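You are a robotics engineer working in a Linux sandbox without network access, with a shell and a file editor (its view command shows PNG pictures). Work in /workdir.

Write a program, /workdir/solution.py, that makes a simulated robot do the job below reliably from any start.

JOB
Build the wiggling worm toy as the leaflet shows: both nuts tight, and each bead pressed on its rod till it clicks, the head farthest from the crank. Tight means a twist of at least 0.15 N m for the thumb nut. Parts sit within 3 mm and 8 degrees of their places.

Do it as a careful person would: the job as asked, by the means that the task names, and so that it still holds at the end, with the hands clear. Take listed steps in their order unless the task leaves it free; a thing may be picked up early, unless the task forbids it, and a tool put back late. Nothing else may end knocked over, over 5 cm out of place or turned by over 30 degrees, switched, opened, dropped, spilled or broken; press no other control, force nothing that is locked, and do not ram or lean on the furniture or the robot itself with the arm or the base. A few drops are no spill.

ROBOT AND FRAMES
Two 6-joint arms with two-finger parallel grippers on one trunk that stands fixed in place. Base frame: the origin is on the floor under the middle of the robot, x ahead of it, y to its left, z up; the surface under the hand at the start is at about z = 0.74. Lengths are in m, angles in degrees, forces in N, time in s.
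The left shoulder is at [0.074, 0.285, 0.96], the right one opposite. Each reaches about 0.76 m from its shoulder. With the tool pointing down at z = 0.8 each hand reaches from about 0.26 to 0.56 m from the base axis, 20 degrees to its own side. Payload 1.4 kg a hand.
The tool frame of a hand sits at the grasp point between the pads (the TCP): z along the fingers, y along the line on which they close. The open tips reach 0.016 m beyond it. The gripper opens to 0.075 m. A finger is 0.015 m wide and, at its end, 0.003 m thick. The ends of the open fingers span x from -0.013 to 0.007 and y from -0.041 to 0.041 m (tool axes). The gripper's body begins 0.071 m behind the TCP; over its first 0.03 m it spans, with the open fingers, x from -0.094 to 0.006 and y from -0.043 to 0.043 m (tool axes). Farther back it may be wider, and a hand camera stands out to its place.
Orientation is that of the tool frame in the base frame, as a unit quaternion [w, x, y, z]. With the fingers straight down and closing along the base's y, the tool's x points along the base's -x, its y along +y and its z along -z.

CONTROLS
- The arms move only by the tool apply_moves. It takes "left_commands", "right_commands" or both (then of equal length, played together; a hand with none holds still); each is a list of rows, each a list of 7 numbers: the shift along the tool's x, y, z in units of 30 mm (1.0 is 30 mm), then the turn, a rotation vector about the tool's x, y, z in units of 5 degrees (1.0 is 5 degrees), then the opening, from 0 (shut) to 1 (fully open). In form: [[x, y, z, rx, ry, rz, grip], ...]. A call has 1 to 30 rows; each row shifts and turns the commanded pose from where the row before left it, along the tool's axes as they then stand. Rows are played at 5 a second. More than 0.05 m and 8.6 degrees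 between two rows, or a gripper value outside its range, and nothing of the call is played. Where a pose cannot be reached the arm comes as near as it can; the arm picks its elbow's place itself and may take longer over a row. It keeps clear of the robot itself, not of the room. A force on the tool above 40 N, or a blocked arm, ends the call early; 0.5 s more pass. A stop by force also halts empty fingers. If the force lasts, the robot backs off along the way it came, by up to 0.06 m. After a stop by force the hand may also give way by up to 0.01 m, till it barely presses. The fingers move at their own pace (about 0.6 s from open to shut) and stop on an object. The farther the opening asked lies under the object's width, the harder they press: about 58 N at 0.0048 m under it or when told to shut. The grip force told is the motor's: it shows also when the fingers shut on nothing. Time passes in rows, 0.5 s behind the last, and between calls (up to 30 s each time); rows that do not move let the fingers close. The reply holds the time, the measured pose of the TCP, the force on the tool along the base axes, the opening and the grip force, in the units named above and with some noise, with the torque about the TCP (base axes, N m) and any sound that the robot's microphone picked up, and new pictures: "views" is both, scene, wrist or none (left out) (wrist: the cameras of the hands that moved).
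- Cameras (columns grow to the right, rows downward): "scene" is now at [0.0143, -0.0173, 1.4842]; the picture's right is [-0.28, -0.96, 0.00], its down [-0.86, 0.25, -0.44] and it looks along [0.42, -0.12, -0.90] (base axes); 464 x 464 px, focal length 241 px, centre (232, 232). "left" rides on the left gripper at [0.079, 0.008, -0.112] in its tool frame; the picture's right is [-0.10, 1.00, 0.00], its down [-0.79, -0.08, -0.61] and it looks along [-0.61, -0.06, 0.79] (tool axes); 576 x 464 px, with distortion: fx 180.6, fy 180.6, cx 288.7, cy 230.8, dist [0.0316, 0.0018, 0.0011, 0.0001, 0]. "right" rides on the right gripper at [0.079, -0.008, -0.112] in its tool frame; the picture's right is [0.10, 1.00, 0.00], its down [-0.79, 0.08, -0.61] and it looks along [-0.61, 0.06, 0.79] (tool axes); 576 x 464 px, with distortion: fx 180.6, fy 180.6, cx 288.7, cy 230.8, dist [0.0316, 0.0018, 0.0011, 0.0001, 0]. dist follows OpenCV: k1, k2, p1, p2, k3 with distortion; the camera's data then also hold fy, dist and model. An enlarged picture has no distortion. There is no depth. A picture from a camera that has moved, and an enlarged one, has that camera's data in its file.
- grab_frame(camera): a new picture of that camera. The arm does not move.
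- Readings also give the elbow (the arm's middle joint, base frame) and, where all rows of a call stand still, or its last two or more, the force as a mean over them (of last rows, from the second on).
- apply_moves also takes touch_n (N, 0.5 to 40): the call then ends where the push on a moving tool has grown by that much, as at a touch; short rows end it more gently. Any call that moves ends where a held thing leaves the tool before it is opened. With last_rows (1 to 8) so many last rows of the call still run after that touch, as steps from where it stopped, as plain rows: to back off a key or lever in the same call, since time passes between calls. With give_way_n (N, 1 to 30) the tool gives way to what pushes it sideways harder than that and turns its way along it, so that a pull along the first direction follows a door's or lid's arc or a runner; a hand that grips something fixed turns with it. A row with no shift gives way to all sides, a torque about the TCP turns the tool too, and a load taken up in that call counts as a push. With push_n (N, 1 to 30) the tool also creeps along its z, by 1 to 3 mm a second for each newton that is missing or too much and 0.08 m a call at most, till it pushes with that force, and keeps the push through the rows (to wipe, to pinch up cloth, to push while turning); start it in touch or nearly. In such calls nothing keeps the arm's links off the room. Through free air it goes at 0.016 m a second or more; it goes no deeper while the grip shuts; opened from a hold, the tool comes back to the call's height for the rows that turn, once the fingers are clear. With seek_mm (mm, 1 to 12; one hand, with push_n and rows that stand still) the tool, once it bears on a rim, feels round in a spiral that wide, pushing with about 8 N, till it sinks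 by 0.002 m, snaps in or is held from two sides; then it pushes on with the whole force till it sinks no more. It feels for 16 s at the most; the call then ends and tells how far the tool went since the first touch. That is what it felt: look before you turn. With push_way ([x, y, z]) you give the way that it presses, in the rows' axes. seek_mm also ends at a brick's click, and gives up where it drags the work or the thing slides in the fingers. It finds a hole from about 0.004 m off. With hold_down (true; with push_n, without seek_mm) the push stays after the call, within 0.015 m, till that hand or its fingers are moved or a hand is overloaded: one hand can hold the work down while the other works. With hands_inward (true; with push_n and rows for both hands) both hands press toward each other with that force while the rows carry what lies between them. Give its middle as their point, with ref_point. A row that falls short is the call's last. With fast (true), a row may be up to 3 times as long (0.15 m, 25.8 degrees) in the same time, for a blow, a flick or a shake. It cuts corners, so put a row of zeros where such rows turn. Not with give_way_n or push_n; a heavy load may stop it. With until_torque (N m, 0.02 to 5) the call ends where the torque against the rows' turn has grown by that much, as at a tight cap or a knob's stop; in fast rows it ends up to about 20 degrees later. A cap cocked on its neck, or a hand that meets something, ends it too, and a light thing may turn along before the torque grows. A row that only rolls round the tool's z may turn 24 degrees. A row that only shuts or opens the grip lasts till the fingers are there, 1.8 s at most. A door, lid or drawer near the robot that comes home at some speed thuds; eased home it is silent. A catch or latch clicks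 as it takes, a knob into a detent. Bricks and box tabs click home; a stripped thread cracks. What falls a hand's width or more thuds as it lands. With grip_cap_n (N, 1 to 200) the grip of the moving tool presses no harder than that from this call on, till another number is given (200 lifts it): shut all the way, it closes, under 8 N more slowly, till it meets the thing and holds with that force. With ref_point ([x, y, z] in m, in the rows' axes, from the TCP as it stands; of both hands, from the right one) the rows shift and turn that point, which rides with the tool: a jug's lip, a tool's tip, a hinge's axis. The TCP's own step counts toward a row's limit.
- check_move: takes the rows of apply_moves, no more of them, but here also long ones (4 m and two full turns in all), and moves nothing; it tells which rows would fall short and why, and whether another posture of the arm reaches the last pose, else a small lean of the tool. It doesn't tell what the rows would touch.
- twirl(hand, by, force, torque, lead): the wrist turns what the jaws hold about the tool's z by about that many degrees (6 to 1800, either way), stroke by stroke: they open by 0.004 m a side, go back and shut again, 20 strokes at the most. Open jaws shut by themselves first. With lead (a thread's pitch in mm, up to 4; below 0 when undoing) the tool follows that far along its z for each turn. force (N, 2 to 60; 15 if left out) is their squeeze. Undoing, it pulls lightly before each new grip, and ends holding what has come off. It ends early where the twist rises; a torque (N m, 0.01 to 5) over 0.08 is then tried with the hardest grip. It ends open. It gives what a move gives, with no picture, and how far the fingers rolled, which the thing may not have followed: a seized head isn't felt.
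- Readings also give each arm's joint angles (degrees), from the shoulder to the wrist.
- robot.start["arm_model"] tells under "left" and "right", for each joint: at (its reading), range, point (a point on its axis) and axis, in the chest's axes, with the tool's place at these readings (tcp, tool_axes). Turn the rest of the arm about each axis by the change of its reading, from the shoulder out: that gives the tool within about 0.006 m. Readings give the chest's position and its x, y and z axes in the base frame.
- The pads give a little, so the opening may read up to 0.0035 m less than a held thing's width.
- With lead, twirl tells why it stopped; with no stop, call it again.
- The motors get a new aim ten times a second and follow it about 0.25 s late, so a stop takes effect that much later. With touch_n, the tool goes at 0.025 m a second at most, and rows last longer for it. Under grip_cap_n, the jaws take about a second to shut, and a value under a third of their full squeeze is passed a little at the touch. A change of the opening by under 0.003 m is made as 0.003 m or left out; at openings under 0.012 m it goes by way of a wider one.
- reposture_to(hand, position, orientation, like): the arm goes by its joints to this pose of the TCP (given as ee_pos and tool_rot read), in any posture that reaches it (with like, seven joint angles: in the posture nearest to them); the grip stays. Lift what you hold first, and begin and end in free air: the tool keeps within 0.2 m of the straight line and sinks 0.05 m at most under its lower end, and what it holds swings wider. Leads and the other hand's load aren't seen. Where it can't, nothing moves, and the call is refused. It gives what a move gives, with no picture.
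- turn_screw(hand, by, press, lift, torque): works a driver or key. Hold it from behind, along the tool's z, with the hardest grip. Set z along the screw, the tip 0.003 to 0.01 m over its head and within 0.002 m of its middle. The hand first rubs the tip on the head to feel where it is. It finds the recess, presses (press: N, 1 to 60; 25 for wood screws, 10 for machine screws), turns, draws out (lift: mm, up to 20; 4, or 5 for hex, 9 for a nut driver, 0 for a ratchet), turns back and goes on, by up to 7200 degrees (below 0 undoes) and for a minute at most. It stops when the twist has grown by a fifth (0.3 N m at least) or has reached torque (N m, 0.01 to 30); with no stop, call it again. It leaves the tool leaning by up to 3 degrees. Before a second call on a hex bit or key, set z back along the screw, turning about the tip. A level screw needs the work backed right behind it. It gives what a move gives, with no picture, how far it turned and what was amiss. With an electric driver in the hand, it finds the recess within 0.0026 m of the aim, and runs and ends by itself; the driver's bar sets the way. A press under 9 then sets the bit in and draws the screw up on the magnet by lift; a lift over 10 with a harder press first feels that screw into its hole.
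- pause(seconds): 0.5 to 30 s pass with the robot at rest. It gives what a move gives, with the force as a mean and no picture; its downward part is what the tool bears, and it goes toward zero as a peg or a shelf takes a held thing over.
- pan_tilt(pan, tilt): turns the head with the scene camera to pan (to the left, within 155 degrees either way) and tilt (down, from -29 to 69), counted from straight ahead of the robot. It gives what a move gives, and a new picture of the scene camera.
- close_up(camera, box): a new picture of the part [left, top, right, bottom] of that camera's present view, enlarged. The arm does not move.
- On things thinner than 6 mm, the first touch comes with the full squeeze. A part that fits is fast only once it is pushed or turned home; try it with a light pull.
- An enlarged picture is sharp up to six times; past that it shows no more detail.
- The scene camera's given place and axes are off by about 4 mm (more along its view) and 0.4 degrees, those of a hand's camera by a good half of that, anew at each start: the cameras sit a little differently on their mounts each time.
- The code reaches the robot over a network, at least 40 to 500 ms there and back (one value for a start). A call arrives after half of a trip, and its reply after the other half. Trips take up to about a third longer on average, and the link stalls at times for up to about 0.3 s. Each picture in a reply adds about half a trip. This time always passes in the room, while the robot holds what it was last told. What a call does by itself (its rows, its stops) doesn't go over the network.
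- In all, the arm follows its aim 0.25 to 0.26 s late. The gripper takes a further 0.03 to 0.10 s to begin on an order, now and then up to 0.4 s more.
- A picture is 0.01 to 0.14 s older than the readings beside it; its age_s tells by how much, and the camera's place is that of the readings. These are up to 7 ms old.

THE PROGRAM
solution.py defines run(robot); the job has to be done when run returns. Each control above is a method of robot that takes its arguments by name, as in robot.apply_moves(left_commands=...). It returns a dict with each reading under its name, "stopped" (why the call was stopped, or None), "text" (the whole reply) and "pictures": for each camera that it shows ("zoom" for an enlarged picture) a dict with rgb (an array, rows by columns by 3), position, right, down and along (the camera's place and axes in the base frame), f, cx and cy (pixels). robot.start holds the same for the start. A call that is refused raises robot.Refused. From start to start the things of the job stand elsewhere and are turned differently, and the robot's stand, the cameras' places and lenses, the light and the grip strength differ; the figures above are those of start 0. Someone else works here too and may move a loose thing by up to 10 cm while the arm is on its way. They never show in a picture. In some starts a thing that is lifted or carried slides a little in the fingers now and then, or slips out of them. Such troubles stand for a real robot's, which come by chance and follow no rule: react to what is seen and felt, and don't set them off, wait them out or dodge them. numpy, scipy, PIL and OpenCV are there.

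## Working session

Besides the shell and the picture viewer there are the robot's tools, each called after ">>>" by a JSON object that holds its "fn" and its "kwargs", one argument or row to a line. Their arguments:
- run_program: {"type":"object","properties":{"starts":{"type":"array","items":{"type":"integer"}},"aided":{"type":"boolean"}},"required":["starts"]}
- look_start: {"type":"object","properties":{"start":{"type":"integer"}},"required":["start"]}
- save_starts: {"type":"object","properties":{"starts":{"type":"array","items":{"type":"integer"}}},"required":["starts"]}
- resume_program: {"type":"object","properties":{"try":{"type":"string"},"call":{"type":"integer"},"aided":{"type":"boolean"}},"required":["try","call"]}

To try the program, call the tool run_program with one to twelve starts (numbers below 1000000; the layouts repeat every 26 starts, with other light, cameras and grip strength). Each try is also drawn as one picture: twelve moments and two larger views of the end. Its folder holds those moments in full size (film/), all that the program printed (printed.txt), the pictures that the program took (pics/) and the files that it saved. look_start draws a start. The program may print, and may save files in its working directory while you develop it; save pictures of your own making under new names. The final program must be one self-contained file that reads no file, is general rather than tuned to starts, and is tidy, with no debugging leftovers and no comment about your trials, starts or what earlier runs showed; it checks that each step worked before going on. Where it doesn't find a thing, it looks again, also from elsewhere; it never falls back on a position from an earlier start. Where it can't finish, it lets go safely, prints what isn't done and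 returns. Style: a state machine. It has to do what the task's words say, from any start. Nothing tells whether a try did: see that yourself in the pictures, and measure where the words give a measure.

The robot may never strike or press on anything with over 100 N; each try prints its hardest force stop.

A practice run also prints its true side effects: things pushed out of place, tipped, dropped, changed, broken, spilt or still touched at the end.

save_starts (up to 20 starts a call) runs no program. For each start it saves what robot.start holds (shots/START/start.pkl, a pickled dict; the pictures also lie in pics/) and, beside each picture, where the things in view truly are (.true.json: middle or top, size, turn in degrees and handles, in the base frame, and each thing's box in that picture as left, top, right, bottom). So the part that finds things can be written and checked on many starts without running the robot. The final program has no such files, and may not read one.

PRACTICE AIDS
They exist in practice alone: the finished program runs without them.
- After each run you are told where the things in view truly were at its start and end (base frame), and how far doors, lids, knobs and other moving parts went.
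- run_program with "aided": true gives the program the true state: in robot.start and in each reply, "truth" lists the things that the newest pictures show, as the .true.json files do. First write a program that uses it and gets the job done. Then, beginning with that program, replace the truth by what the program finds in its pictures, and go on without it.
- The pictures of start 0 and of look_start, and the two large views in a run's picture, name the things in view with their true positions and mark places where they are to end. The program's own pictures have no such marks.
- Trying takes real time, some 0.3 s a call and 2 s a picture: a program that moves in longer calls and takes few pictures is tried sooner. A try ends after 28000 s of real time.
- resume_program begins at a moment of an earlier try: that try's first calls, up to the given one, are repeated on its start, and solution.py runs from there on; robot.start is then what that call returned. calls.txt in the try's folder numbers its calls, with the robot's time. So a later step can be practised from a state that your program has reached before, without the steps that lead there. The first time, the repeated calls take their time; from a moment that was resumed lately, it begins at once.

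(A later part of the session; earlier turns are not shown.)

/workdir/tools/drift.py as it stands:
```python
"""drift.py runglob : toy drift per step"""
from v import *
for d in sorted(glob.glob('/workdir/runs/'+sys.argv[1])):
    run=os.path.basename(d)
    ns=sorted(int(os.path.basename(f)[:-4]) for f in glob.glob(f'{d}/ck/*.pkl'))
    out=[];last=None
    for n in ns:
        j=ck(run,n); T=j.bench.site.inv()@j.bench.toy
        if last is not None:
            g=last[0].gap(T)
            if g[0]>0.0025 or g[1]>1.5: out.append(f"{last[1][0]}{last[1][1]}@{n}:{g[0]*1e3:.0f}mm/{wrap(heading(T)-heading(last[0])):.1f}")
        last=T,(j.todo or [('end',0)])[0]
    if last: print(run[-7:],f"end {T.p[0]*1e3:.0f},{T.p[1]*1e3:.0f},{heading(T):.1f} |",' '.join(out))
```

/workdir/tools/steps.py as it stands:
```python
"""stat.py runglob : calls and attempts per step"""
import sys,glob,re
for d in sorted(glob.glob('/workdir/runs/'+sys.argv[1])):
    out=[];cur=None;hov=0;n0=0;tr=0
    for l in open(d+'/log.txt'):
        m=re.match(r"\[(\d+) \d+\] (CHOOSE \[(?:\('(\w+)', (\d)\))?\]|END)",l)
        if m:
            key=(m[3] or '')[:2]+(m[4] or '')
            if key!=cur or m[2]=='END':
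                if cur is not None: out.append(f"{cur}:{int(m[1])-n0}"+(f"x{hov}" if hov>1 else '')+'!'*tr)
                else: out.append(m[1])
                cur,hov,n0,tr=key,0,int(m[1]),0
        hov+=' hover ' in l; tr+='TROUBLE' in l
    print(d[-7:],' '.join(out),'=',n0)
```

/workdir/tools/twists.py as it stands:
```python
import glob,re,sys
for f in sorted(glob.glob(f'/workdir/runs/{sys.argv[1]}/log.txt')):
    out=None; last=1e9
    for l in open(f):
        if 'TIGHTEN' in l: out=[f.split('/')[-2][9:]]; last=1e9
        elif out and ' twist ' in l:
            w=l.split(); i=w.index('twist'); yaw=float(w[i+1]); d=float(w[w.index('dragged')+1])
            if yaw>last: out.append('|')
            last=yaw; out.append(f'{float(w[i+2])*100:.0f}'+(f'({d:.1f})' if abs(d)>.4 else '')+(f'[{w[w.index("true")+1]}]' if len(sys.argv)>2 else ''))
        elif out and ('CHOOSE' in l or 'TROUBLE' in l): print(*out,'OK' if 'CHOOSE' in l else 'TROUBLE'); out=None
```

>>> {"fn": "run_program", "kwargs": {
  "starts": [78,79,80,82,84,86,87,92,94,95,96,103],
  "aided": true
}}

```text
start 78: the program ran to its end; ended at 2286 s after 1255 calls; force stops 0; side effects: none; picture: runs/028_start78/film.png
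truly, at the start (base frame, m): guide bar middle [0.215, -0.063, 0.758], turned -90.0 degrees; grass card middle [0.46, -0.063, 0.773], turned -90.0 degrees; push rod middle [0.27, 0.204, 0.791], turned -90.0 degrees; push rod middle [0.32, 0.204, 0.791], turned -90.0 degrees; push rod middle [0.37, 0.204, 0.791], turned -90.0 degrees; push rod middle [0.42, 0.204, 0.791], turned -90.0 degrees; push rod middle [0.27, 0.156, 0.791], turned -90.0 degrees; push rod middle [0.32, 0.156, 0.791], turned -90.0 degrees; push rod middle [0.37, 0.156, 0.791], turned -90.0 degrees; push rod middle [0.42, 0.156, 0.791], turned -90.0 degrees; thumb nut middle [0.277, -0.093, 0.755], turned 32.0 degrees; thumb nut middle [0.184, -0.257, 0.755], turned -65.0 degrees; head bead middle [0.346, -0.449, 0.753], turned 133.0 degrees; body bead middle [0.261, -0.27, 0.762], turned 123.0 degrees; body bead middle [0.43, -0.363, 0.762], turned -90.0 degrees; body bead middle [0.285, -0.16, 0.762], turned 21.0 degrees
truly, at the end (base frame, m): guide bar middle [0.352, -0.061, 0.832], turned -91.0 degrees; grass card middle [0.32, -0.06, 0.784], turned -91.0 degrees; push rod middle [0.352, 0.014, 0.855], turned -106.0 degrees; push rod middle [0.355, 0.044, 0.857], turned -108.0 degrees; push rod middle [0.352, -0.015, 0.848], turned -106.0 degrees; push rod middle [0.352, -0.107, 0.854], turned -145.0 degrees; push rod middle [0.35, -0.165, 0.855], turned -122.0 degrees; push rod middle [0.353, -0.076, 0.848], turned -135.0 degrees; push rod middle [0.353, -0.046, 0.845], turned -92.0 degrees; push rod middle [0.352, -0.136, 0.857], turned -122.0 degrees; thumb nut middle [0.354, 0.085, 0.847], turned 52.0 degrees; thumb nut middle [0.349, -0.207, 0.847], turned -23.0 degrees; head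 bead middle [0.357, 0.044, 0.897], turned -91.0 degrees; body bead middle [0.354, -0.046, 0.885], turned 135.0 degrees; body bead middle [0.355, -0.076, 0.887], turned 16.0 degrees; body bead middle [0.354, -0.107, 0.893], turned -83.0 degrees
The toy is built.

start 79: the program ran to its end; ended at 1818 s after 1242 calls; force stops 0; side effects: none; picture: runs/028_start79/film.png
truly, at the start (base frame, m): guide bar middle [0.364, -0.057, 0.758], turned 88.0 degrees; grass card middle [0.61, -0.113, 0.773], turned -90.0 degrees; push rod middle [0.42, 0.154, 0.791], turned -90.0 degrees; push rod middle [0.47, 0.154, 0.791], turned -90.0 degrees; push rod middle [0.52, 0.154, 0.791], turned -90.0 degrees; push rod middle [0.57, 0.154, 0.791], turned -90.0 degrees; push rod middle [0.42, 0.106, 0.791], turned -90.0 degrees; push rod middle [0.47, 0.106, 0.791], turned -90.0 degrees; push rod middle [0.52, 0.106, 0.791], turned -90.0 degrees; push rod middle [0.57, 0.106, 0.791], turned -90.0 degrees; thumb nut middle [0.428, -0.23, 0.755], turned -89.0 degrees; thumb nut middle [0.307, -0.227, 0.752], turned -8.0 degrees; head bead middle [0.607, -0.423, 0.762], turned 87.0 degrees; body bead middle [0.421, -0.121, 0.762], turned -6.0 degrees; body bead middle [0.668, -0.415, 0.762], turned -148.0 degrees; body bead middle [0.406, -0.303, 0.762], turned -75.0 degrees
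truly, at the end (base frame, m): guide bar middle [0.506, -0.083, 0.832], turned 82.0 degrees; grass card middle [0.475, -0.078, 0.784], turned -98.0 degrees; push rod middle [0.501, -0.127, 0.854], turned -122.0 degrees; push rod middle [0.518, -0.01, 0.855], turned -89.0 degrees; push rod middle [0.509, -0.068, 0.845], turned -111.0 degrees; push rod middle [0.504, -0.097, 0.848], turned -113.0 degrees; push rod middle [0.493, -0.186, 0.854], turned -113.0 degrees; push rod middle [0.497, -0.157, 0.857], turned -131.0 degrees; push rod middle [0.522, 0.021, 0.857], turned 9.0 degrees; push rod middle [0.514, -0.039, 0.848], turned -83.0 degrees; thumb nut middle [0.526, 0.062, 0.847], turned -95.0 degrees; thumb nut middle [0.487, -0.227, 0.847], turned -77.0 degrees; head bead middle [0.523, 0.02, 0.897], turned -98.0 degrees; body bead middle [0.52, -0.011, 0.894], turned 10.0 degrees; body bead middle [0.499, -0.157, 0.897], turned -54.0 degrees; body bead middle [0.503, -0.128, 0.893], turned -29.0 degrees
take: the fingers missed the part
take: something is in the fingers' way
The toy is built.

start 80: the program ran to its end; ended at 1109 s after 733 calls; force stops 0; side effects: none; picture: runs/028_start80/film.png
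truly, at the start (base frame, m): guide bar middle [0.315, -0.063, 0.758], turned -90.0 degrees; grass card middle [0.56, -0.063, 0.773], turned -90.0 degrees; push rod middle [0.37, 0.204, 0.791], turned -90.0 degrees; push rod middle [0.42, 0.204, 0.791], turned -90.0 degrees; push rod middle [0.47, 0.204, 0.791], turned -90.0 degrees; push rod middle [0.52, 0.204, 0.791], turned -90.0 degrees; push rod middle [0.37, 0.156, 0.791], turned -90.0 degrees; push rod middle [0.42, 0.156, 0.791], turned -90.0 degrees; push rod middle [0.47, 0.156, 0.791], turned -90.0 degrees; push rod middle [0.52, 0.156, 0.791], turned -90.0 degrees; thumb nut middle [0.257, 0.048, 0.752], turned -163.0 degrees; thumb nut middle [0.252, -0.164, 0.746], turned 134.0 degrees; head bead middle [0.575, -0.445, 0.753], turned -39.0 degrees; body bead middle [0.279, -0.302, 0.762], turned 29.0 degrees; body bead middle [0.53, -0.363, 0.762], turned -90.0 degrees; body bead middle [0.363, -0.223, 0.762], turned -81.0 degrees
truly, at the end (base frame, m): guide bar middle [0.452, -0.027, 0.832], turned -93.0 degrees; grass card middle [0.42, -0.025, 0.784], turned -93.0 degrees; push rod middle [0.366, 0.204, 0.791], turned -90.0 degrees; push rod middle [0.416, 0.204, 0.791], turned -90.0 degrees; push rod middle [0.45, -0.041, 0.848], turned -109.0 degrees; push rod middle [0.448, -0.071, 0.854], turned -120.0 degrees; push rod middle [0.444, -0.131, 0.854], turned -138.0 degrees; push rod middle [0.417, 0.156, 0.791], turned -90.0 degrees; push rod middle [0.507, 0.131, 0.765], turned 64.0 degrees; push rod middle [0.448, -0.101, 0.858], turned -123.0 degrees; thumb nut middle [0.46, 0.119, 0.847], turned -68.0 degrees; thumb nut middle [0.443, -0.172, 0.847], turned 72.0 degrees; head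 bead middle [0.575, -0.445, 0.753], turned -39.0 degrees; body bead middle [0.278, -0.302, 0.762], turned 29.0 degrees; body bead middle [0.529, -0.362, 0.762], turned -90.0 degrees; body bead middle [0.362, -0.223, 0.762], turned -81.0 degrees
insert: the toy isn't seen where it was
set_down: the part can't be set down
set_down: the part can't be set down
set_down: the part can't be set down
set_down: the part can't be set down
Not done: push rod 4, push rod 3, push rod 2, push rod 1, grey bead on rod 2, grey bead on rod 4, grey bead on rod 6, grey bead on rod 8, blue bead on rod 3, blue bead on rod 5, blue bead on rod 7, head on rod 1

start 82: the program ran to its end; ended at 1597 s after 1290 calls; force stops 0; side effects: none; picture: runs/028_start82/film.png
truly, at the start (base frame, m): guide bar middle [0.306, 0.125, 0.755], turned -90.0 degrees; grass card middle [0.61, 0.037, 0.773], turned -90.0 degrees; push rod middle [0.42, 0.304, 0.791], turned -90.0 degrees; push rod middle [0.52, 0.304, 0.791], turned -90.0 degrees; push rod middle [0.57, 0.304, 0.791], turned -90.0 degrees; push rod middle [0.42, 0.256, 0.791], turned -90.0 degrees; push rod middle [0.47, 0.256, 0.791], turned -90.0 degrees; push rod middle [0.52, 0.256, 0.791], turned -90.0 degrees; push rod middle [0.57, 0.256, 0.791], turned -90.0 degrees; thumb nut middle [0.427, -0.027, 0.755], turned -107.0 degrees; thumb nut middle [0.357, -0.099, 0.755], turned 82.0 degrees; head bead middle [0.553, -0.309, 0.753], turned -49.0 degrees; body bead middle [0.423, 0.044, 0.762], turned -41.0 degrees; body bead middle [0.58, -0.263, 0.762], turned -90.0 degrees; body bead middle [0.403, -0.222, 0.762], turned 77.0 degrees; body bead middle [0.336, -0.351, 0.753], turned 120.0 degrees
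truly, at the end (base frame, m): guide bar middle [0.494, 0.043, 0.832], turned -91.0 degrees; grass card middle [0.462, 0.043, 0.784], turned -91.0 degrees; push rod middle [0.494, 0.117, 0.854], turned -106.0 degrees; push rod middle [0.495, 0.058, 0.845], turned -106.0 degrees; push rod middle [0.494, -0.003, 0.854], turned -135.0 degrees; push rod middle [0.492, -0.064, 0.854], turned -135.0 degrees; push rod middle [0.494, 0.148, 0.857], turned 139.0 degrees; push rod middle [0.493, 0.088, 0.848], turned -106.0 degrees; push rod middle [0.493, 0.027, 0.848], turned -106.0 degrees; push rod middle [0.492, -0.032, 0.857], turned -125.0 degrees; thumb nut middle [0.492, -0.103, 0.847], turned -115.0 degrees; thumb nut middle [0.495, 0.189, 0.847], turned 114.0 degrees; head bead middle [0.493, 0.15, 0.897], turned -91.0 degrees; body bead middle [0.492, 0.117, 0.893], turned -27.0 degrees; body bead middle [0.491, 0.088, 0.887], turned -17.0 degrees; body bead middle [0.489, -0.066, 0.893], turned 106.0 degrees
take: something is in the fingers' way
take: something is in the fingers' way
The toy is built.

start 84: the program ran to its end; ended at 2136 s after 1323 calls; force stops 0; side effects: none; picture: runs/028_start84/film.png
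truly, at the start (base frame, m): guide bar middle [0.353, -0.019, 0.758], turned 89.0 degrees; grass card middle [0.61, -0.113, 0.773], turned -90.0 degrees; push rod middle [0.42, 0.154, 0.791], turned -90.0 degrees; push rod middle [0.47, 0.154, 0.791], turned -90.0 degrees; push rod middle [0.52, 0.154, 0.791], turned -90.0 degrees; push rod middle [0.57, 0.154, 0.791], turned -90.0 degrees; push rod middle [0.42, 0.106, 0.791], turned -90.0 degrees; push rod middle [0.47, 0.106, 0.791], turned -90.0 degrees; push rod middle [0.52, 0.106, 0.791], turned -90.0 degrees; thumb nut middle [0.32, -0.22, 0.755], turned 172.0 degrees; thumb nut middle [0.433, -0.054, 0.755], turned 30.0 degrees; head bead middle [0.632, -0.485, 0.753], turned -167.0 degrees; body bead middle [0.334, -0.313, 0.762], turned -31.0 degrees; body bead middle [0.43, -0.134, 0.762], turned -114.0 degrees; body bead middle [0.354, -0.44, 0.762], turned 141.0 degrees; body bead middle [0.418, -0.252, 0.762], turned 118.0 degrees
truly, at the end (base frame, m): guide bar middle [0.508, -0.108, 0.832], turned 91.0 degrees; grass card middle [0.476, -0.108, 0.784], turned -89.0 degrees; push rod middle [0.51, -0.152, 0.855], turned -134.0 degrees; push rod middle [0.507, -0.122, 0.848], turned -134.0 degrees; push rod middle [0.506, -0.034, 0.854], turned -134.0 degrees; push rod middle [0.508, -0.093, 0.845], turned -118.0 degrees; push rod middle [0.511, -0.214, 0.854], turned -115.0 degrees; push rod middle [0.511, -0.181, 0.857], turned -133.0 degrees; push rod middle [0.506, -0.003, 0.857], turned 135.0 degrees; push rod middle [0.506, -0.063, 0.848], turned -113.0 degrees; thumb nut middle [0.51, -0.253, 0.847], turned 158.0 degrees; thumb nut middle [0.505, 0.039, 0.847], turned 41.0 degrees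; head bead middle [0.506, -0.003, 0.897], turned -89.0 degrees; body bead middle [0.513, -0.151, 0.894], turned 2.0 degrees; body bead middle [0.513, -0.179, 0.897], turned 3.0 degrees; body bead middle [0.513, -0.216, 0.893], turned -94.0 degrees
The toy is built.

start 86: the program ran to its end; ended at 1618 s after 1104 calls; force stops 0; side effects: none; picture: runs/028_start86/film.png
truly, at the start (base frame, m): guide bar middle [0.265, 0.094, 0.758], turned -93.0 degrees; grass card middle [0.51, 0.037, 0.773], turned -90.0 degrees; push rod middle [0.32, 0.304, 0.791], turned -90.0 degrees; push rod middle [0.37, 0.304, 0.791], turned -90.0 degrees; push rod middle [0.42, 0.304, 0.791], turned -90.0 degrees; push rod middle [0.47, 0.304, 0.791], turned -90.0 degrees; push rod middle [0.32, 0.256, 0.791], turned -90.0 degrees; push rod middle [0.37, 0.256, 0.791], turned -90.0 degrees; push rod middle [0.42, 0.256, 0.791], turned -90.0 degrees; push rod middle [0.47, 0.256, 0.791], turned -90.0 degrees; thumb nut middle [0.209, 0.084, 0.753], turned 101.0 degrees; thumb nut middle [0.276, -0.137, 0.755], turned 62.0 degrees; head bead middle [0.222, -0.357, 0.753], turned 164.0 degrees; body bead middle [0.59, -0.22, 0.762], turned -93.0 degrees; body bead middle [0.48, -0.263, 0.762], turned -90.0 degrees; body bead middle [0.196, -0.195, 0.753], turned 111.0 degrees
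truly, at the end (base frame, m): guide bar middle [0.4, 0.036, 0.832], turned -93.0 degrees; grass card middle [0.368, 0.037, 0.784], turned -93.0 degrees; push rod middle [0.405, 0.14, 0.857], turned -123.0 degrees; push rod middle [0.401, 0.051, 0.845], turned -108.0 degrees; push rod middle [0.397, -0.008, 0.854], turned -120.0 degrees; push rod middle [0.394, -0.069, 0.854], turned -138.0 degrees; push rod middle [0.402, 0.111, 0.854], turned -107.0 degrees; push rod middle [0.401, 0.081, 0.848], turned -93.0 degrees; push rod middle [0.4, 0.021, 0.848], turned -108.0 degrees; push rod middle [0.395, -0.039, 0.857], turned -122.0 degrees; thumb nut middle [0.393, -0.11, 0.847], turned 35.0 degrees; thumb nut middle [0.406, 0.182, 0.847], turned 110.0 degrees; head bead middle [0.222, -0.357, 0.753], turned 164.0 degrees; body bead middle [0.395, -0.007, 0.894], turned -105.0 degrees; body bead middle [0.48, -0.263, 0.762], turned -90.0 degrees; body bead middle [0.196, -0.195, 0.753], turned 111.0 degrees
Not done: grey bead on rod 8, blue bead on rod 3, blue bead on rod 5, blue bead on rod 7, head on rod 1

start 87: the program ran to its end; ended at 2325 s after 1584 calls; force stops 0; side effects: none; picture: runs/028_start87/film.png
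truly, at the start (base frame, m): guide bar middle [0.415, -0.063, 0.758], turned -90.0 degrees; grass card middle [0.66, -0.063, 0.773], turned -90.0 degrees; push rod middle [0.47, 0.204, 0.791], turned -90.0 degrees; push rod middle [0.52, 0.204, 0.791], turned -90.0 degrees; push rod middle [0.57, 0.204, 0.791], turned -90.0 degrees; push rod middle [0.62, 0.204, 0.791], turned -90.0 degrees; push rod middle [0.47, 0.156, 0.791], turned -90.0 degrees; push rod middle [0.52, 0.156, 0.791], turned -90.0 degrees; push rod middle [0.57, 0.156, 0.791], turned -90.0 degrees; thumb nut middle [0.48, -0.048, 0.755], turned -168.0 degrees; thumb nut middle [0.357, -0.084, 0.752], turned -154.0 degrees; head bead middle [0.561, -0.465, 0.753], turned 171.0 degrees; body bead middle [0.63, -0.363, 0.762], turned -90.0 degrees; body bead middle [0.352, -0.231, 0.753], turned 53.0 degrees; body bead middle [0.442, -0.408, 0.754], turned 110.0 degrees; body bead middle [0.474, -0.193, 0.762], turned -169.0 degrees
truly, at the end (base frame, m): guide bar middle [0.563, -0.06, 0.832], turned -86.0 degrees; grass card middle [0.53, -0.061, 0.784], turned -86.0 degrees; push rod middle [0.567, -0.135, 0.857], turned -116.0 degrees; push rod middle [0.561, -0.044, 0.846], turned -102.0 degrees; push rod middle [0.559, -0.015, 0.848], turned -102.0 degrees; push rod middle [0.567, -0.104, 0.854], turned -131.0 degrees; push rod middle [0.571, -0.164, 0.854], turned -131.0 degrees; push rod middle [0.559, 0.016, 0.854], turned -101.0 degrees; push rod middle [0.563, -0.074, 0.848], turned -113.0 degrees; push rod middle [0.554, 0.044, 0.857], turned -101.0 degrees; thumb nut middle [0.552, 0.086, 0.847], turned 174.0 degrees; thumb nut middle [0.572, -0.205, 0.847], turned 146.0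 degrees; head bead middle [0.561, -0.465, 0.753], turned 171.0 degrees; body bead middle [0.56, -0.042, 0.885], turned -46.0 degrees; body bead middle [0.557, -0.015, 0.887], turned -11.0 degrees; body bead middle [0.569, -0.101, 0.894], turned 103.0 degrees
take: something is in the fingers' way
approach: the part is hidden
approach: the part is hidden
approach: the part is hidden
approach: the part is hidden
approach: the part is hidden
approach: the part is hidden
approach: the part is hidden
approach: the part is hidden
approach: the part is hidden
approach: the part is hidden
approach: the part is hidden
approach: the part is hidden
approach: the part is hidden
approach: the part is hidden
approach: the part is hidden
approach: the part is hidden
approach: the part is hidden
approach: the part is hidden
approach: the part is hidden
approach: the part is hidden
approach: the part is hidden
approach: the part is hidden
approach: the part is hidden
Not done: blue bead on rod 7, head on rod 1

start 92: the program ran to its end; ended at 1636 s after 1191 calls; force stops 0; side effects: none; picture: runs/028_start92/film.png
truly, at the start (base frame, m): guide bar middle [0.26, -0.009, 0.758], turned 88.0 degrees; grass card middle [0.51, -0.113, 0.773], turned -90.0 degrees; push rod middle [0.32, 0.154, 0.791], turned -90.0 degrees; push rod middle [0.37, 0.154, 0.791], turned -90.0 degrees; push rod middle [0.42, 0.154, 0.791], turned -90.0 degrees; push rod middle [0.47, 0.154, 0.791], turned -90.0 degrees; push rod middle [0.32, 0.106, 0.791], turned -90.0 degrees; push rod middle [0.37, 0.106, 0.791], turned -90.0 degrees; push rod middle [0.42, 0.106, 0.791], turned -90.0 degrees; push rod middle [0.47, 0.106, 0.791], turned -90.0 degrees; thumb nut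 middle [0.207, -0.235, 0.752], turned 137.0 degrees; thumb nut middle [0.321, -0.297, 0.755], turned -166.0 degrees; head bead middle [0.379, -0.412, 0.762], turned -150.0 degrees; body bead middle [0.389, -0.32, 0.762], turned 60.0 degrees; body bead middle [0.48, -0.413, 0.762], turned -90.0 degrees; body bead middle [0.321, -0.079, 0.762], turned -108.0 degrees
truly, at the end (base frame, m): guide bar middle [0.402, -0.11, 0.832], turned 88.0 degrees; grass card middle [0.37, -0.109, 0.784], turned -91.0 degrees; push rod middle [0.401, -0.155, 0.855], turned -150.0 degrees; push rod middle [0.404, -0.005, 0.857], turned -107.0 degrees; push rod middle [0.402, -0.035, 0.853], turned -107.0 degrees; push rod middle [0.403, -0.095, 0.845], turned -120.0 degrees; push rod middle [0.4, -0.216, 0.853], turned -137.0 degrees; push rod middle [0.398, -0.185, 0.857], turned -134.0 degrees; push rod middle [0.4, -0.126, 0.849], turned -107.0 degrees; push rod middle [0.404, -0.064, 0.847], turned -107.0 degrees; thumb nut middle [0.398, -0.256, 0.847], turned -5.0 degrees; thumb nut middle [0.405, 0.036, 0.847], turned 144.0 degrees; head bead middle [0.403, -0.005, 0.897], turned -90.0 degrees; body bead middle [0.403, -0.155, 0.894], turned 29.0 degrees; body bead middle [0.406, -0.062, 0.887], turned 17.0 degrees; body bead middle [0.4, -0.035, 0.893], turned -125.0 degrees
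The toy is built.

start 94: the program ran to its end; ended at 1584 s after 1128 calls; force stops 0; side effects: none; picture: runs/028_start94/film.png
truly, at the start (base frame, m): guide bar middle [0.265, 0.037, 0.758], turned -90.0 degrees; grass card middle [0.51, 0.037, 0.773], turned -90.0 degrees; push rod middle [0.32, 0.304, 0.791], turned -90.0 degrees; push rod middle [0.37, 0.304, 0.791], turned -90.0 degrees; push rod middle [0.42, 0.304, 0.791], turned -90.0 degrees; push rod middle [0.47, 0.304, 0.791], turned -90.0 degrees; push rod middle [0.32, 0.256, 0.791], turned -90.0 degrees; push rod middle [0.37, 0.256, 0.791], turned -90.0 degrees; push rod middle [0.42, 0.256, 0.791], turned -90.0 degrees; push rod middle [0.47, 0.256, 0.791], turned -90.0 degrees; thumb nut middle [0.207, 0.048, 0.752], turned -116.0 degrees; thumb nut middle [0.412, -0.213, 0.755], turned -91.0 degrees; head bead middle [0.457, -0.328, 0.753], turned -79.0 degrees; body bead middle [0.23, -0.215, 0.762], turned 33.0 degrees; body bead middle [0.542, -0.266, 0.762], turned -177.0 degrees; body bead middle [0.378, -0.16, 0.762], turned 72.0 degrees
truly, at the end (base frame, m): guide bar middle [0.399, 0.088, 0.832], turned -88.0 degrees; grass card middle [0.367, 0.088, 0.784], turned -88.0 degrees; push rod middle [0.396, 0.194, 0.857], turned -103.0 degrees; push rod middle [0.397, 0.133, 0.848], turned -120.0 degrees; push rod middle [0.402, 0.045, 0.855], turned -164.0 degrees; push rod middle [0.401, -0.018, 0.854], turned -133.0 degrees; push rod middle [0.396, 0.163, 0.854], turned -103.0 degrees; push rod middle [0.4, 0.104, 0.846], turned -103.0 degrees; push rod middle [0.4, 0.074, 0.848], turned -101.0 degrees; push rod middle [0.401, 0.014, 0.857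], turned -134.0 degrees; thumb nut middle [0.403, -0.057, 0.847], turned -22.0 degrees; thumb nut middle [0.395, 0.235, 0.847], turned -50.0 degrees; head bead middle [0.317, -0.103, 0.762], turned -23.0 degrees; body bead middle [0.402, 0.106, 0.885], turned 65.0 degrees; body bead middle [0.396, 0.133, 0.887], turned -94.0 degrees; body bead middle [0.403, 0.047, 0.894], turned 49.0 degrees
set_down: the right arm can't get where it has to
set_down: the right arm can't get where it has to
set_down: the right arm can't get where it has to
set_down: the right arm can't get where it has to
set_down: the right arm can't get where it has to
Not done: head on rod 1

start 95: the program ran to its end; ended at 1818 s after 1343 calls; force stops 0; side effects: none; picture: runs/028_start95/film.png
truly, at the start (base frame, m): guide bar middle [0.365, -0.063, 0.758], turned -90.0 degrees; grass card middle [0.61, -0.063, 0.773], turned -90.0 degrees; push rod middle [0.42, 0.204, 0.791], turned -90.0 degrees; push rod middle [0.47, 0.204, 0.791], turned -90.0 degrees; push rod middle [0.52, 0.204, 0.791], turned -90.0 degrees; push rod middle [0.57, 0.204, 0.791], turned -90.0 degrees; push rod middle [0.42, 0.156, 0.791], turned -90.0 degrees; push rod middle [0.47, 0.156, 0.791], turned -90.0 degrees; push rod middle [0.52, 0.156, 0.791], turned -90.0 degrees; push rod middle [0.57, 0.156, 0.791], turned -90.0 degrees; thumb nut middle [0.419, 0.04, 0.755], turned -108.0 degrees; thumb nut middle [0.41, -0.206, 0.755], turned 5.0 degrees; head bead middle [0.457, -0.409, 0.753], turned -133.0 degrees; body bead middle [0.324, -0.26, 0.762], turned 131.0 degrees; body bead middle [0.58, -0.363, 0.762], turned -90.0 degrees; body bead middle [0.483, -0.256, 0.762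], turned 172.0 degrees
truly, at the end (base frame, m): guide bar middle [0.507, -0.067, 0.832], turned -90.0 degrees; grass card middle [0.475, -0.066, 0.784], turned -90.0 degrees; push rod middle [0.506, 0.038, 0.857], turned 147.0 degrees; push rod middle [0.505, 0.009, 0.854], turned -105.0 degrees; push rod middle [0.506, -0.021, 0.848], turned -103.0 degrees; push rod middle [0.507, -0.081, 0.848], turned -122.0 degrees; push rod middle [0.506, -0.173, 0.854], turned -112.0 degrees; push rod middle [0.507, -0.142, 0.857], turned -120.0 degrees; push rod middle [0.506, -0.111, 0.855], turned -116.0 degrees; push rod middle [0.508, -0.052, 0.845], turned -106.0 degrees; thumb nut middle [0.506, 0.08, 0.847], turned -167.0 degrees; thumb nut middle [0.507, -0.212, 0.847], turned -7.0 degrees; head bead middle [0.504, 0.038, 0.897], turned -89.0 degrees; body bead middle [0.508, -0.052, 0.885], turned 176.0 degrees; body bead middle [0.504, -0.019, 0.887], turned -10.0 degrees; body bead middle [0.504, -0.109, 0.894], turned 134.0 degrees
take: something is in the fingers' way
The toy is built.

start 96: the program ran to its end; ended at 1298 s after 871 calls; force stops 0; side effects: none; picture: runs/028_start96/film.png
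truly, at the start (base frame, m): guide bar middle [0.415, -0.013, 0.758], turned -90.0 degrees; grass card middle [0.66, -0.013, 0.773], turned -90.0 degrees; push rod middle [0.47, 0.254, 0.791], turned -90.0 degrees; push rod middle [0.52, 0.254, 0.791], turned -90.0 degrees; push rod middle [0.57, 0.254, 0.791], turned -90.0 degrees; push rod middle [0.62, 0.254, 0.791], turned -90.0 degrees; push rod middle [0.47, 0.206, 0.791], turned -90.0 degrees; push rod middle [0.52, 0.206, 0.791], turned -90.0 degrees; push rod middle [0.57, 0.206, 0.791], turned -90.0 degrees; push rod middle [0.62, 0.206, 0.791], turned -90.0 degrees; thumb nut middle [0.352, 0.052, 0.746], turned -23.0 degrees; thumb nut middle [0.36, -0.098, 0.753], turned 34.0 degrees; head bead middle [0.548, -0.394, 0.753], turned 140.0 degrees; body bead middle [0.417, -0.212, 0.762], turned 149.0 degrees; body bead middle [0.63, -0.313, 0.762], turned -90.0 degrees; body bead middle [0.481, -0.198, 0.762], turned -126.0 degrees
truly, at the end (base frame, m): guide bar middle [0.571, -0.045, 0.832], turned -97.0 degrees; grass card middle [0.538, -0.04, 0.784], turned -97.0 degrees; push rod middle [0.504, 0.244, 0.791], turned -94.0 degrees; push rod middle [0.554, 0.242, 0.792], turned -79.0 degrees; push rod middle [0.53, 0.252, 0.775], turned -97.0 degrees; push rod middle [0.653, 0.234, 0.791], turned -92.0 degrees; push rod middle [0.5, 0.196, 0.791], turned -94.0 degrees; push rod middle [0.55, 0.193, 0.791], turned -94.0 degrees; push rod middle [0.6, 0.19, 0.791], turned -94.0 degrees; push rod middle [0.65, 0.186, 0.791], turned -93.0 degrees; thumb nut middle [0.588, 0.101, 0.847], turned -88.0 degrees; thumb nut middle [0.552, -0.189, 0.847], turned 119.0 degrees; head bead middle [0.548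, -0.394, 0.753], turned 140.0 degrees; body bead middle [0.422, -0.217, 0.762], turned 146.0 degrees; body bead middle [0.629, -0.332, 0.762], turned -94.0 degrees; body bead middle [0.488, -0.208, 0.762], turned -130.0 degrees
take: the fingers missed the part
take: the fingers missed the part
take: the fingers missed the part
take: the fingers missed the part
take: the fingers missed the part
take: the fingers missed the part
take: the fingers missed the part
take: the fingers missed the part
take: something is in the fingers' way
tighten: the nut isn't tight yet
tighten: the nut isn't tight yet
insert: the part doesn't go in
set_down: the part can't be set down
set_down: the part can't be set down
set_down: the part can't be set down
set_down: the part can't be set down
Not done: push rod 8, push rod 7, push rod 6, push rod 5, push rod 4, push rod 3, push rod 2, push rod 1, grey bead on rod 2, grey bead on rod 4, grey bead on rod 6, grey bead on rod 8, blue bead on rod 3, blue bead on rod 5, blue bead on rod 7, head on rod 1

start 103: the program ran to its end; ended at 849 s after 525 calls; force stops 0; side effects: none; picture: runs/028_start103/film.png
truly, at the start (base frame, m): guide bar middle [0.265, -0.013, 0.758], turned -90.0 degrees; grass card middle [0.51, -0.013, 0.773], turned -90.0 degrees; push rod middle [0.32, 0.254, 0.791], turned -90.0 degrees; push rod middle [0.37, 0.254, 0.791], turned -90.0 degrees; push rod middle [0.42, 0.254, 0.791], turned -90.0 degrees; push rod middle [0.47, 0.254, 0.791], turned -90.0 degrees; push rod middle [0.32, 0.206, 0.791], turned -90.0 degrees; push rod middle [0.37, 0.206, 0.791], turned -90.0 degrees; push rod middle [0.42, 0.206, 0.791], turned -90.0 degrees; push rod middle [0.47, 0.206,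 0.791], turned -90.0 degrees; thumb nut middle [0.208, 0.057, 0.752], turned -77.0 degrees; thumb nut middle [0.243, -0.209, 0.755], turned 153.0 degrees; head bead middle [0.392, -0.376, 0.753], turned -179.0 degrees; body bead middle [0.314, -0.164, 0.762], turned -29.0 degrees; body bead middle [0.48, -0.313, 0.762], turned -90.0 degrees; body bead middle [0.253, -0.291, 0.762], turned 151.0 degrees
truly, at the end (base frame, m): guide bar middle [0.315, -0.025, 0.832], turned -82.0 degrees; grass card middle [0.282, -0.029, 0.784], turned -82.0 degrees; push rod middle [0.32, 0.254, 0.791], turned -90.0 degrees; push rod middle [0.37, 0.254, 0.791], turned -90.0 degrees; push rod middle [0.42, 0.254, 0.791], turned -90.0 degrees; push rod middle [0.32, 0.206, 0.791], turned -90.0 degrees; push rod middle [0.37, 0.206, 0.791], turned -90.0 degrees; push rod middle [0.42, 0.206, 0.791], turned -90.0 degrees; thumb nut middle [0.195, 0.057, 0.746], turned -76.0 degrees; thumb nut middle [0.295, 0.12, 0.847], turned -179.0 degrees; head bead middle [0.392, -0.376, 0.753], turned -179.0 degrees; body bead middle [0.249, -0.171, 0.762], turned -20.0 degrees; body bead middle [0.48, -0.313, 0.762], turned -90.0 degrees; body bead middle [0.253, -0.291, 0.762], turned 151.0 degrees; body bead middle [0.282, -0.377, 0.753], turned -115.0 degrees; body bead middle [0.363, -0.215, 0.762], turned -94.0 degrees
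approach: the left arm can't get where it has to
approach: the left arm can't get where it has to
Not done: thumb nut 2, push rod 8, push rod 7, push rod 6, push rod 5, push rod 4, push rod 3, push rod 2, push rod 1, grey bead on rod 2, grey bead on rod 4, grey bead on rod 6, grey bead on rod 8, blue bead on rod 3, blue bead on rod 5, blue bead on rod 7, head on rod 1
```

```bash
cd /workdir; python3 tools/steps.py '028_*'; cd tools; python3 drift.py '028_*'; python3 twists.py '028_*'
```

```text
tart103 31 ca0:42 ba0:87x2!! nu0:172 nu1:193 = 525
start78 42 ca0:37 ba0:33 nu0:166 nu1:181 ro7:29 ro6:38 ro5:31 ro4:30 ro3:31 ro2:31 ro1:30 ro0:29 gr1:46 gr3:52 gr5:50 gr7:46 bl2:48 bl4:52 bl6:53 he0:176 :24 = 1255
start79 31 ca0:56!! ba0:31 nu0:158 nu1:165 ro7:33 ro6:30 ro5:39 ro4:42 ro3:37 ro2:34 ro1:38 ro0:31 gr1:49 gr3:49 gr5:47 gr7:50 bl2:64x2 bl4:51 bl6:54 he0:52 :101 = 1242
start80 31 ca0:29 ba0:39 nu0:171 nu1:223 ro7:33 ro6:33 ro5:34 ro4:29 ro3:111!!!!! = 733
start82 31 ca0:33 ba0:35 nu0:173 nu1:169 ro7:33 ro6:31 ro5:31 ro4:31 ro3:35 ro2:32 ro1:34 ro0:32 gr1:56 gr3:99x4 gr5:64x2 gr7:52 bl2:51 bl4:50 bl6:102 he0:86!! :30 = 1290
start84 31 ca0:56x2 ba0:31 nu0:163 nu1:168 ro7:35 ro6:33 ro5:47x2 ro4:36 ro3:35 ro2:32 ro1:28 ro0:31 gr1:56 gr3:48 gr5:58x2 gr7:46 bl2:48 bl4:54 bl6:80x3 he0:155 :52 = 1323
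start86 64 ca0:35 ba0:33 nu0:165 nu1:166 ro7:37 ro6:32 ro5:33 ro4:29 ro3:32 ro2:33 ro1:31 ro0:31 gr1:88x4 gr3:47 gr5:49 gr7:199 = 1104
start87 56 ca0:36 ba0:33 nu0:196 nu1:165 ro7:36 ro6:49! ro5:47x2 ro4:31 ro3:32 ro2:38 ro1:30 ro0:29 gr1:52 gr3:51 gr5:167x4 gr7:153 bl2:52 bl4:193 bl6:138!!!!!!!!!!!!!!!!!!!!!!! = 1584
start92 31 ca0:30 ba0:32 nu0:183 nu1:220 ro7:29 ro6:29 ro5:33 ro4:31 ro3:34 ro2:32 ro1:47x2 ro0:31 gr1:53 gr3:53 gr5:48 gr7:70x2 bl2:50 bl4:51 bl6:49 he0:52 :3 = 1191
start94 31 ca0:35 ba0:29 nu0:187x2 nu1:167 ro7:30 ro6:32 ro5:34 ro4:31 ro3:35 ro2:29 ro1:30 ro0:31 gr1:48 gr3:54 gr5:57 gr7:55 bl2:51 bl4:51 bl6:49 he0:62!!!!! = 1128
start95 31 ca0:33 ba0:30 nu0:226 nu1:167 ro7:34 ro6:34 ro5:33 ro4:28 ro3:32 ro2:36 ro1:34 ro0:32 gr1:50 gr3:47 gr5:50 gr7:125! bl2:94x4 bl4:49 bl6:57 he0:58 :63 = 1343
start96 31 ca0:169x2!!!!!!!!! ba0:32 nu0:234!! nu1:172 ro7:233x7!!!!! = 871
tart103 end -95,-12,7.9 | bar0@110:91mm/7.7 bar0@160:3mm/-0.8 nut0@332:4mm/1.1
start78 end -8,2,-0.8 | nut0@278:6mm/0.9 nut1@459:4mm/-1.8
start79 end 0,30,-8.0 | card0@43:3mm/-0.0 nut0@276:18mm/-7.0 nut1@306:15mm/1.4 nut1@441:4mm/-2.5
start80 end -13,7,-2.7 | nut0@270:13mm/-1.0 nut1@493:4mm/-1.7
start82 end -15,5,-0.6 | nut0@272:16mm/-0.7
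start84 end -2,5,1.2 | nut0@281:6mm/1.2
start86 end -10,-1,-2.6 | nut0@297:5mm/-0.0 nut1@463:7mm/-2.5
start87 end 3,3,3.9 | bar0@125:3mm/0.8 nut0@321:9mm/0.6 nut1@486:4mm/-1.4 grey5@1030:12mm/3.9
start92 end -8,3,-1.6 | nut0@276:5mm/0.9 nut1@496:5mm/-2.2
start94 end -5,2,1.3 | nut0@282:7mm/1.5
start95 end 1,-1,0.5 | 
start96 end -16,-3,-5.2 | card0@200:3mm/1.3 nut0@398:8mm/-0.6 nut0@416:4mm/-1.3 nut0@466:10mm/-3.4
103 3 6 9 7 0 6 4 11 15 18 24 27 30 31 OK
78 6 5 6 6 4 11 9 8 17 24 27 35 OK
78 9 3 2 7 7 8 6 2 3 9 20 19 21 29 33 OK
79 27(0.7) 29(3.4) OK
79 7 5 6 8 5 6 4 6 16 28 30 35(0.6) OK
80 5 3 6 8 3 4 8 5 8 12 21 26 30 27(2.6) OK
80 3 2 3 5 6 7 13 5 8 9 8 8 19 13 13 14 16 13 20 23 19 24 21 15 15 16 21 24 24 27 26 | 20 25 26 28 33 OK
82 10 4 5 7 5 7 22 18 23 25 26(3.2) OK
82 5 4 2 3 -0 5 7 10 29 30 34 OK
84 2 8 7 4 1 10 4 13 24 29 31 OK
84 6 8 5 7 2 2 5 1 10 21 29 28 34 OK
86 3 6 6 4 7 7 13 23 24 29 29 37(0.9) OK
86 3 6 1 8 5 5 2 3 16 24 32 39 OK
87 7 6 6 7 8 7 8 23 22 25 22 11 19 29 27 14 6 17 8 17 11 13 16(0.4) 29(0.4) 35(1.5) OK
87 2 7 7 4 6 8 8 18 15 35 36 OK
92 2 2 3 4 3 9 6 6 5 6 6 2 11 18 20 23 23 34 36 OK
92 2 7 11 4 6 5 12 8 10 5 9 7 17 11 12 20 20 20 19 15 21 16 19 21 18 23 16 26 29 24 30 | 23 47 OK
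94 4 7 4 1 6 1 7 3 11 22 32 33 OK
94 9 10 3 4 3 7 3 15 21 23 27 33 OK
95 3 4 3 14 4 7 8 5 23 24 26 22 20 8 8 12 11 4 13 10 9 15 20 16 13 19 17 17 26 20 17 26 17 20 28 24 | 19 35 OK
95 8 3 5 8 10 10 3 18 23 30 37 OK
96 9 10 8 9 5 9 16 19 22(1.5) TROUBLE
96 18(1.4) TROUBLE
96 6 13 17 10 19 18 13 12 13 18 21 18 21 20 18 19 31 25(3.4) OK
96 4 0 9 8 5 7 6 14 19 25 28 31 39 OK
```

```bash
cd /workdir; grep " twist " runs/028_start95/log.txt | head -38 | awk '{print $4,$5,$9,$11,$(NF-6),$(NF-5),$(NF-4),$(NF-3),$(NF-2),$(NF-1),$NF}' | cut -c1-90 | sed -n '6,38p'; tools/l1 028_start103 72 112 'look|TEXT' 150
```

```text
8 0.066 24.8 -171.362 4.42] 55.1 true {'yaw': -81.0, 'tilt': 0}
5 0.082 24.8 -174.208 3.99] 54.9 true {'yaw': -83.0, 'tilt': 0}
-2 0.049 24.8 178.602 4.54] 55.4 true {'yaw': -90.0, 'tilt': 0}
-9 0.227 24.8 172.528 4.13] 54.9 true {'yaw': -96.0, 'tilt': 0}
-12 0.235 24.8 169.96 5.02] 54.7 true {'yaw': -99.0, 'tilt': 0}
-15 0.265 24.8 166.78 3.47] 55.4 true {'yaw': -101.0, 'tilt': 0}
-18 0.222 24.8 163.789 2.42] 54.9 true {'yaw': -101.0, 'tilt': 0}
-21 0.202 24.8 160.44 2.56] 55.7 true {'yaw': -104.0, 'tilt': 0}
-24 0.081 24.8 156.911 3.14] 55.0 true {'yaw': -107.0, 'tilt': 0}
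-27 0.08 24.8 153.924 3.88] 55.3 true {'yaw': -110.0, 'tilt': 0}
-30 0.121 24.8 150.979 3.51] 55.0 true {'yaw': -113.0, 'tilt': 0}
-33 0.111 24.8 148.053 4.45] 54.9 true {'yaw': -116.0, 'tilt': 0}
-36 0.043 24.4 145.112 3.32] 55.3 true {'yaw': -118.0, 'tilt': 0}
-39 0.131 24.4 142.241 4.72] 54.9 true {'yaw': -121.0, 'tilt': 0}
-42 0.101 24.4 139.129 4.39] 54.7 true {'yaw': -124.0, 'tilt': 0}
-45 0.092 24.4 136.08 4.53] 54.9 true {'yaw': -126.0, 'tilt': 0}
-48 0.15 24.4 133.391 3.91] 55.2 true {'yaw': -128.0, 'tilt': 0}
-51 0.2 24.4 130.311 5.32] 55.1 true {'yaw': -131.0, 'tilt': 0}
-54 0.156 24.4 127.441 2.98] 54.8 true {'yaw': -133.0, 'tilt': 0}
-57 0.127 24.4 124.136 2.98] 55.2 true {'yaw': -135.0, 'tilt': 0}
-60 0.186 24.4 121.316 2.86] 55.2 true {'yaw': -138.0, 'tilt': 0}
-63 0.167 24.4 118.605 ] 55.5 true {'yaw': -140.0, 'tilt': 0}
-66 0.172 24.0 115.298 4.86] 55.3 true {'yaw': -143.0, 'tilt': 0}
-69 0.257 24.0 112.546 3.06] 55.2 true {'yaw': -145.0, 'tilt': 0}
-72 0.197 24.0 109.33 3.48] 54.7 true {'yaw': -148.0, 'tilt': 0}
-75 0.169 24.0 106.476 3.15] 54.7 true {'yaw': -150.0, 'tilt': 0}
-78 0.259 24.0 103.401 3.11] 55.3 true {'yaw': -153.0, 'tilt': 0}
-81 0.169 24.0 100.229 3.07] 54.9 true {'yaw': -156.0, 'tilt': 0}
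-84 0.202 24.0 97.604 3.52] 54.8 true {'yaw': -158.0, 'tilt': 0}
-87 0.275 24.0 94.848 4.51] 55.2 true {'yaw': -161.0, 'tilt': 0}
-90 0.236 24.0 91.798 3.61] 55.2 true {'yaw': -164.0, 'tilt': 0}
27 0.193 24.4 -151.866 6.11] 54.8 true {'yaw': -165.0, 'tilt': 0}
24 0.353 24.4 -154.396 5.54] 54.8 true {'yaw': -168.0, 'tilt': 0}
73 toy frame [-0.12 0.03] -0.02 0.816 355; 73 seen card [0.1 0.27 -0.58] [0.14 -0.02 0.12] 0.83 225; 73 placed card 0 [0.22 0.23 -0.58] 0.137; 73 CHOOSE [('card', 0)]; 73 CHOOSE [('bar', 0)]; 73 APPROACH ; 73 plan right 1.195 at [-145.06 -0.44 9.26] [55. 26. 125. 7. 80. -37.] pitch [22. 0.38] ; 77 seen bar [2.28 -0.04 0.28] [-0.2 1.19 1.7] 0.152 53; 78 seen bar [-0.75 -1.21 0.28] [0.3 0.41 0.43] 0.16 25; 78 CHOOSE [('bar', 0)]; 78 SEARCH ; 87 missing []; 87 CHOOSE [('bar', 0)]; 87 APPROACH ; 87 plan right 1.2 at [-156.79 -1.98 9.17] [56. 25. 127. 7. 79. -37.] pitch [22. 0.24] ; 90 seen bar [-2.34 -0.43 -0.19] [-0. 1.03 -0.96] 0.879 348; 90 TAKE ; 94 seen bar [-3.6 0.31 -0.19] [-2.01 -0.72 -1.01] 0.115 23; 95 seen bar [1.42 0.24 0.27] [-0.46 1.06 -0.74] 0.204 29; 96 CHOOSE [('bar', 0)]; 96 SEARCH ; 105 missing []; 105 CHOOSE [('bar', 0)]; 105 APPROACH ; 105 plan left 1.22 at [-186.84 -2.71 9.2] [61. 28. 124. 9. 78. -34.] pitch [22. -0.11] ; 107 TROUBLE Hindered("the left arm can't get where it has to"); 107 RECOVER ; 110 toy frame [-89.95 -12.87] 7.704 0.504 193; 110 CHOOSE [('bar', 0)]; 110 APPROACH ; 110 plan left 2.032 at [-94.65 23.06 9.2] [66. 43. 96. 41. 90. -30.] pitch [-2. -0.11] ; 112 TROUBLE Hindered("the left arm can't get where it has to"); 112 RECOVER ; 
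```

```bash
cd /workdir; tools/l1 028_start103 72 113 'seen|CHOOSE|SEARCH|missing|plan' 260; ls runs/028_start103/dbg | sed -n '18,40p' | tr '\n' ' '; python3 tools/show.py 028_start103 0073_toy 0077_loose 0078_loose 0090_loose 0094_loose 0095_loose 0110_toy c=5 s=0.55
```

```text
73 look right [-0.04 0.19 -0.32] [-0.06 -0.01 0.01] [1586. 1. 0.05 930. 656.]; 73 toy frame [-0.12 0.03] -0.02 0.816 355; 73 placed card 0 [0.22 0.23 -0.58] 0.137; 73 APPROACH ; 76 look right [1.91 -1.35 -0.24] [-0.27 -0.31 -0.13] [375. 1. 0.09 174. 200.]; 87 APPROACH ; 89 look right [0.22 -0.32 -0.24] [-0.1 -0.02 -0.04] [371. 1. 0.1 152. 219.]; 90 TAKE ; 94 look right [0.88 -0.58 0.12] [-0.05 -0.17 -0.02] [205. 1. 0.11 69. 136.]; 105 APPROACH ; 107 TEXT left: row 2 (row 2: the arm would meet the robot's body; short by 0.009 m and 2.0 degrees); 107 TROUBLE Hindered("the left arm can't get where it has to"); 107 RECOVER ; 110 toy frame [-89.95 -12.87] 7.704 0.504 193; 110 APPROACH ; 111 TEXT left: row 26 (row 26: the arm would meet the robot's body; short by 0.004 m and 0.0 degrees); 112 TEXT left: row 1 (row 1: the arm would meet the robot's body; short by 0.004 m and 0.0 degrees); 112 TROUBLE Hindered("the left arm can't get where it has to"); 112 RECOVER ; 
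0110_toy.pkl 0114_toy.pkl 0117_loose_bar.pkl 0121_loose_bar.pkl 0126_hand_bar.pkl 0129_toy.pkl 0130_hand_bar.pkl 0146_toy.pkl 0147_hand_bar.pkl 0155_toy.pkl 0156_hand_bar.pkl 0160_fitted_bar.pkl 0160_toy.pkl 0165_loose_nut.pkl 0168_loose_nut.pkl 0177_hand_nut.pkl 0180_toy.pkl 0181_hand_nut.pkl 0187_toy.pkl 0188_hand_nut.pkl 0192_toy.pkl 0193_fitted_nut.pkl 0196_toy.pkl 10
```

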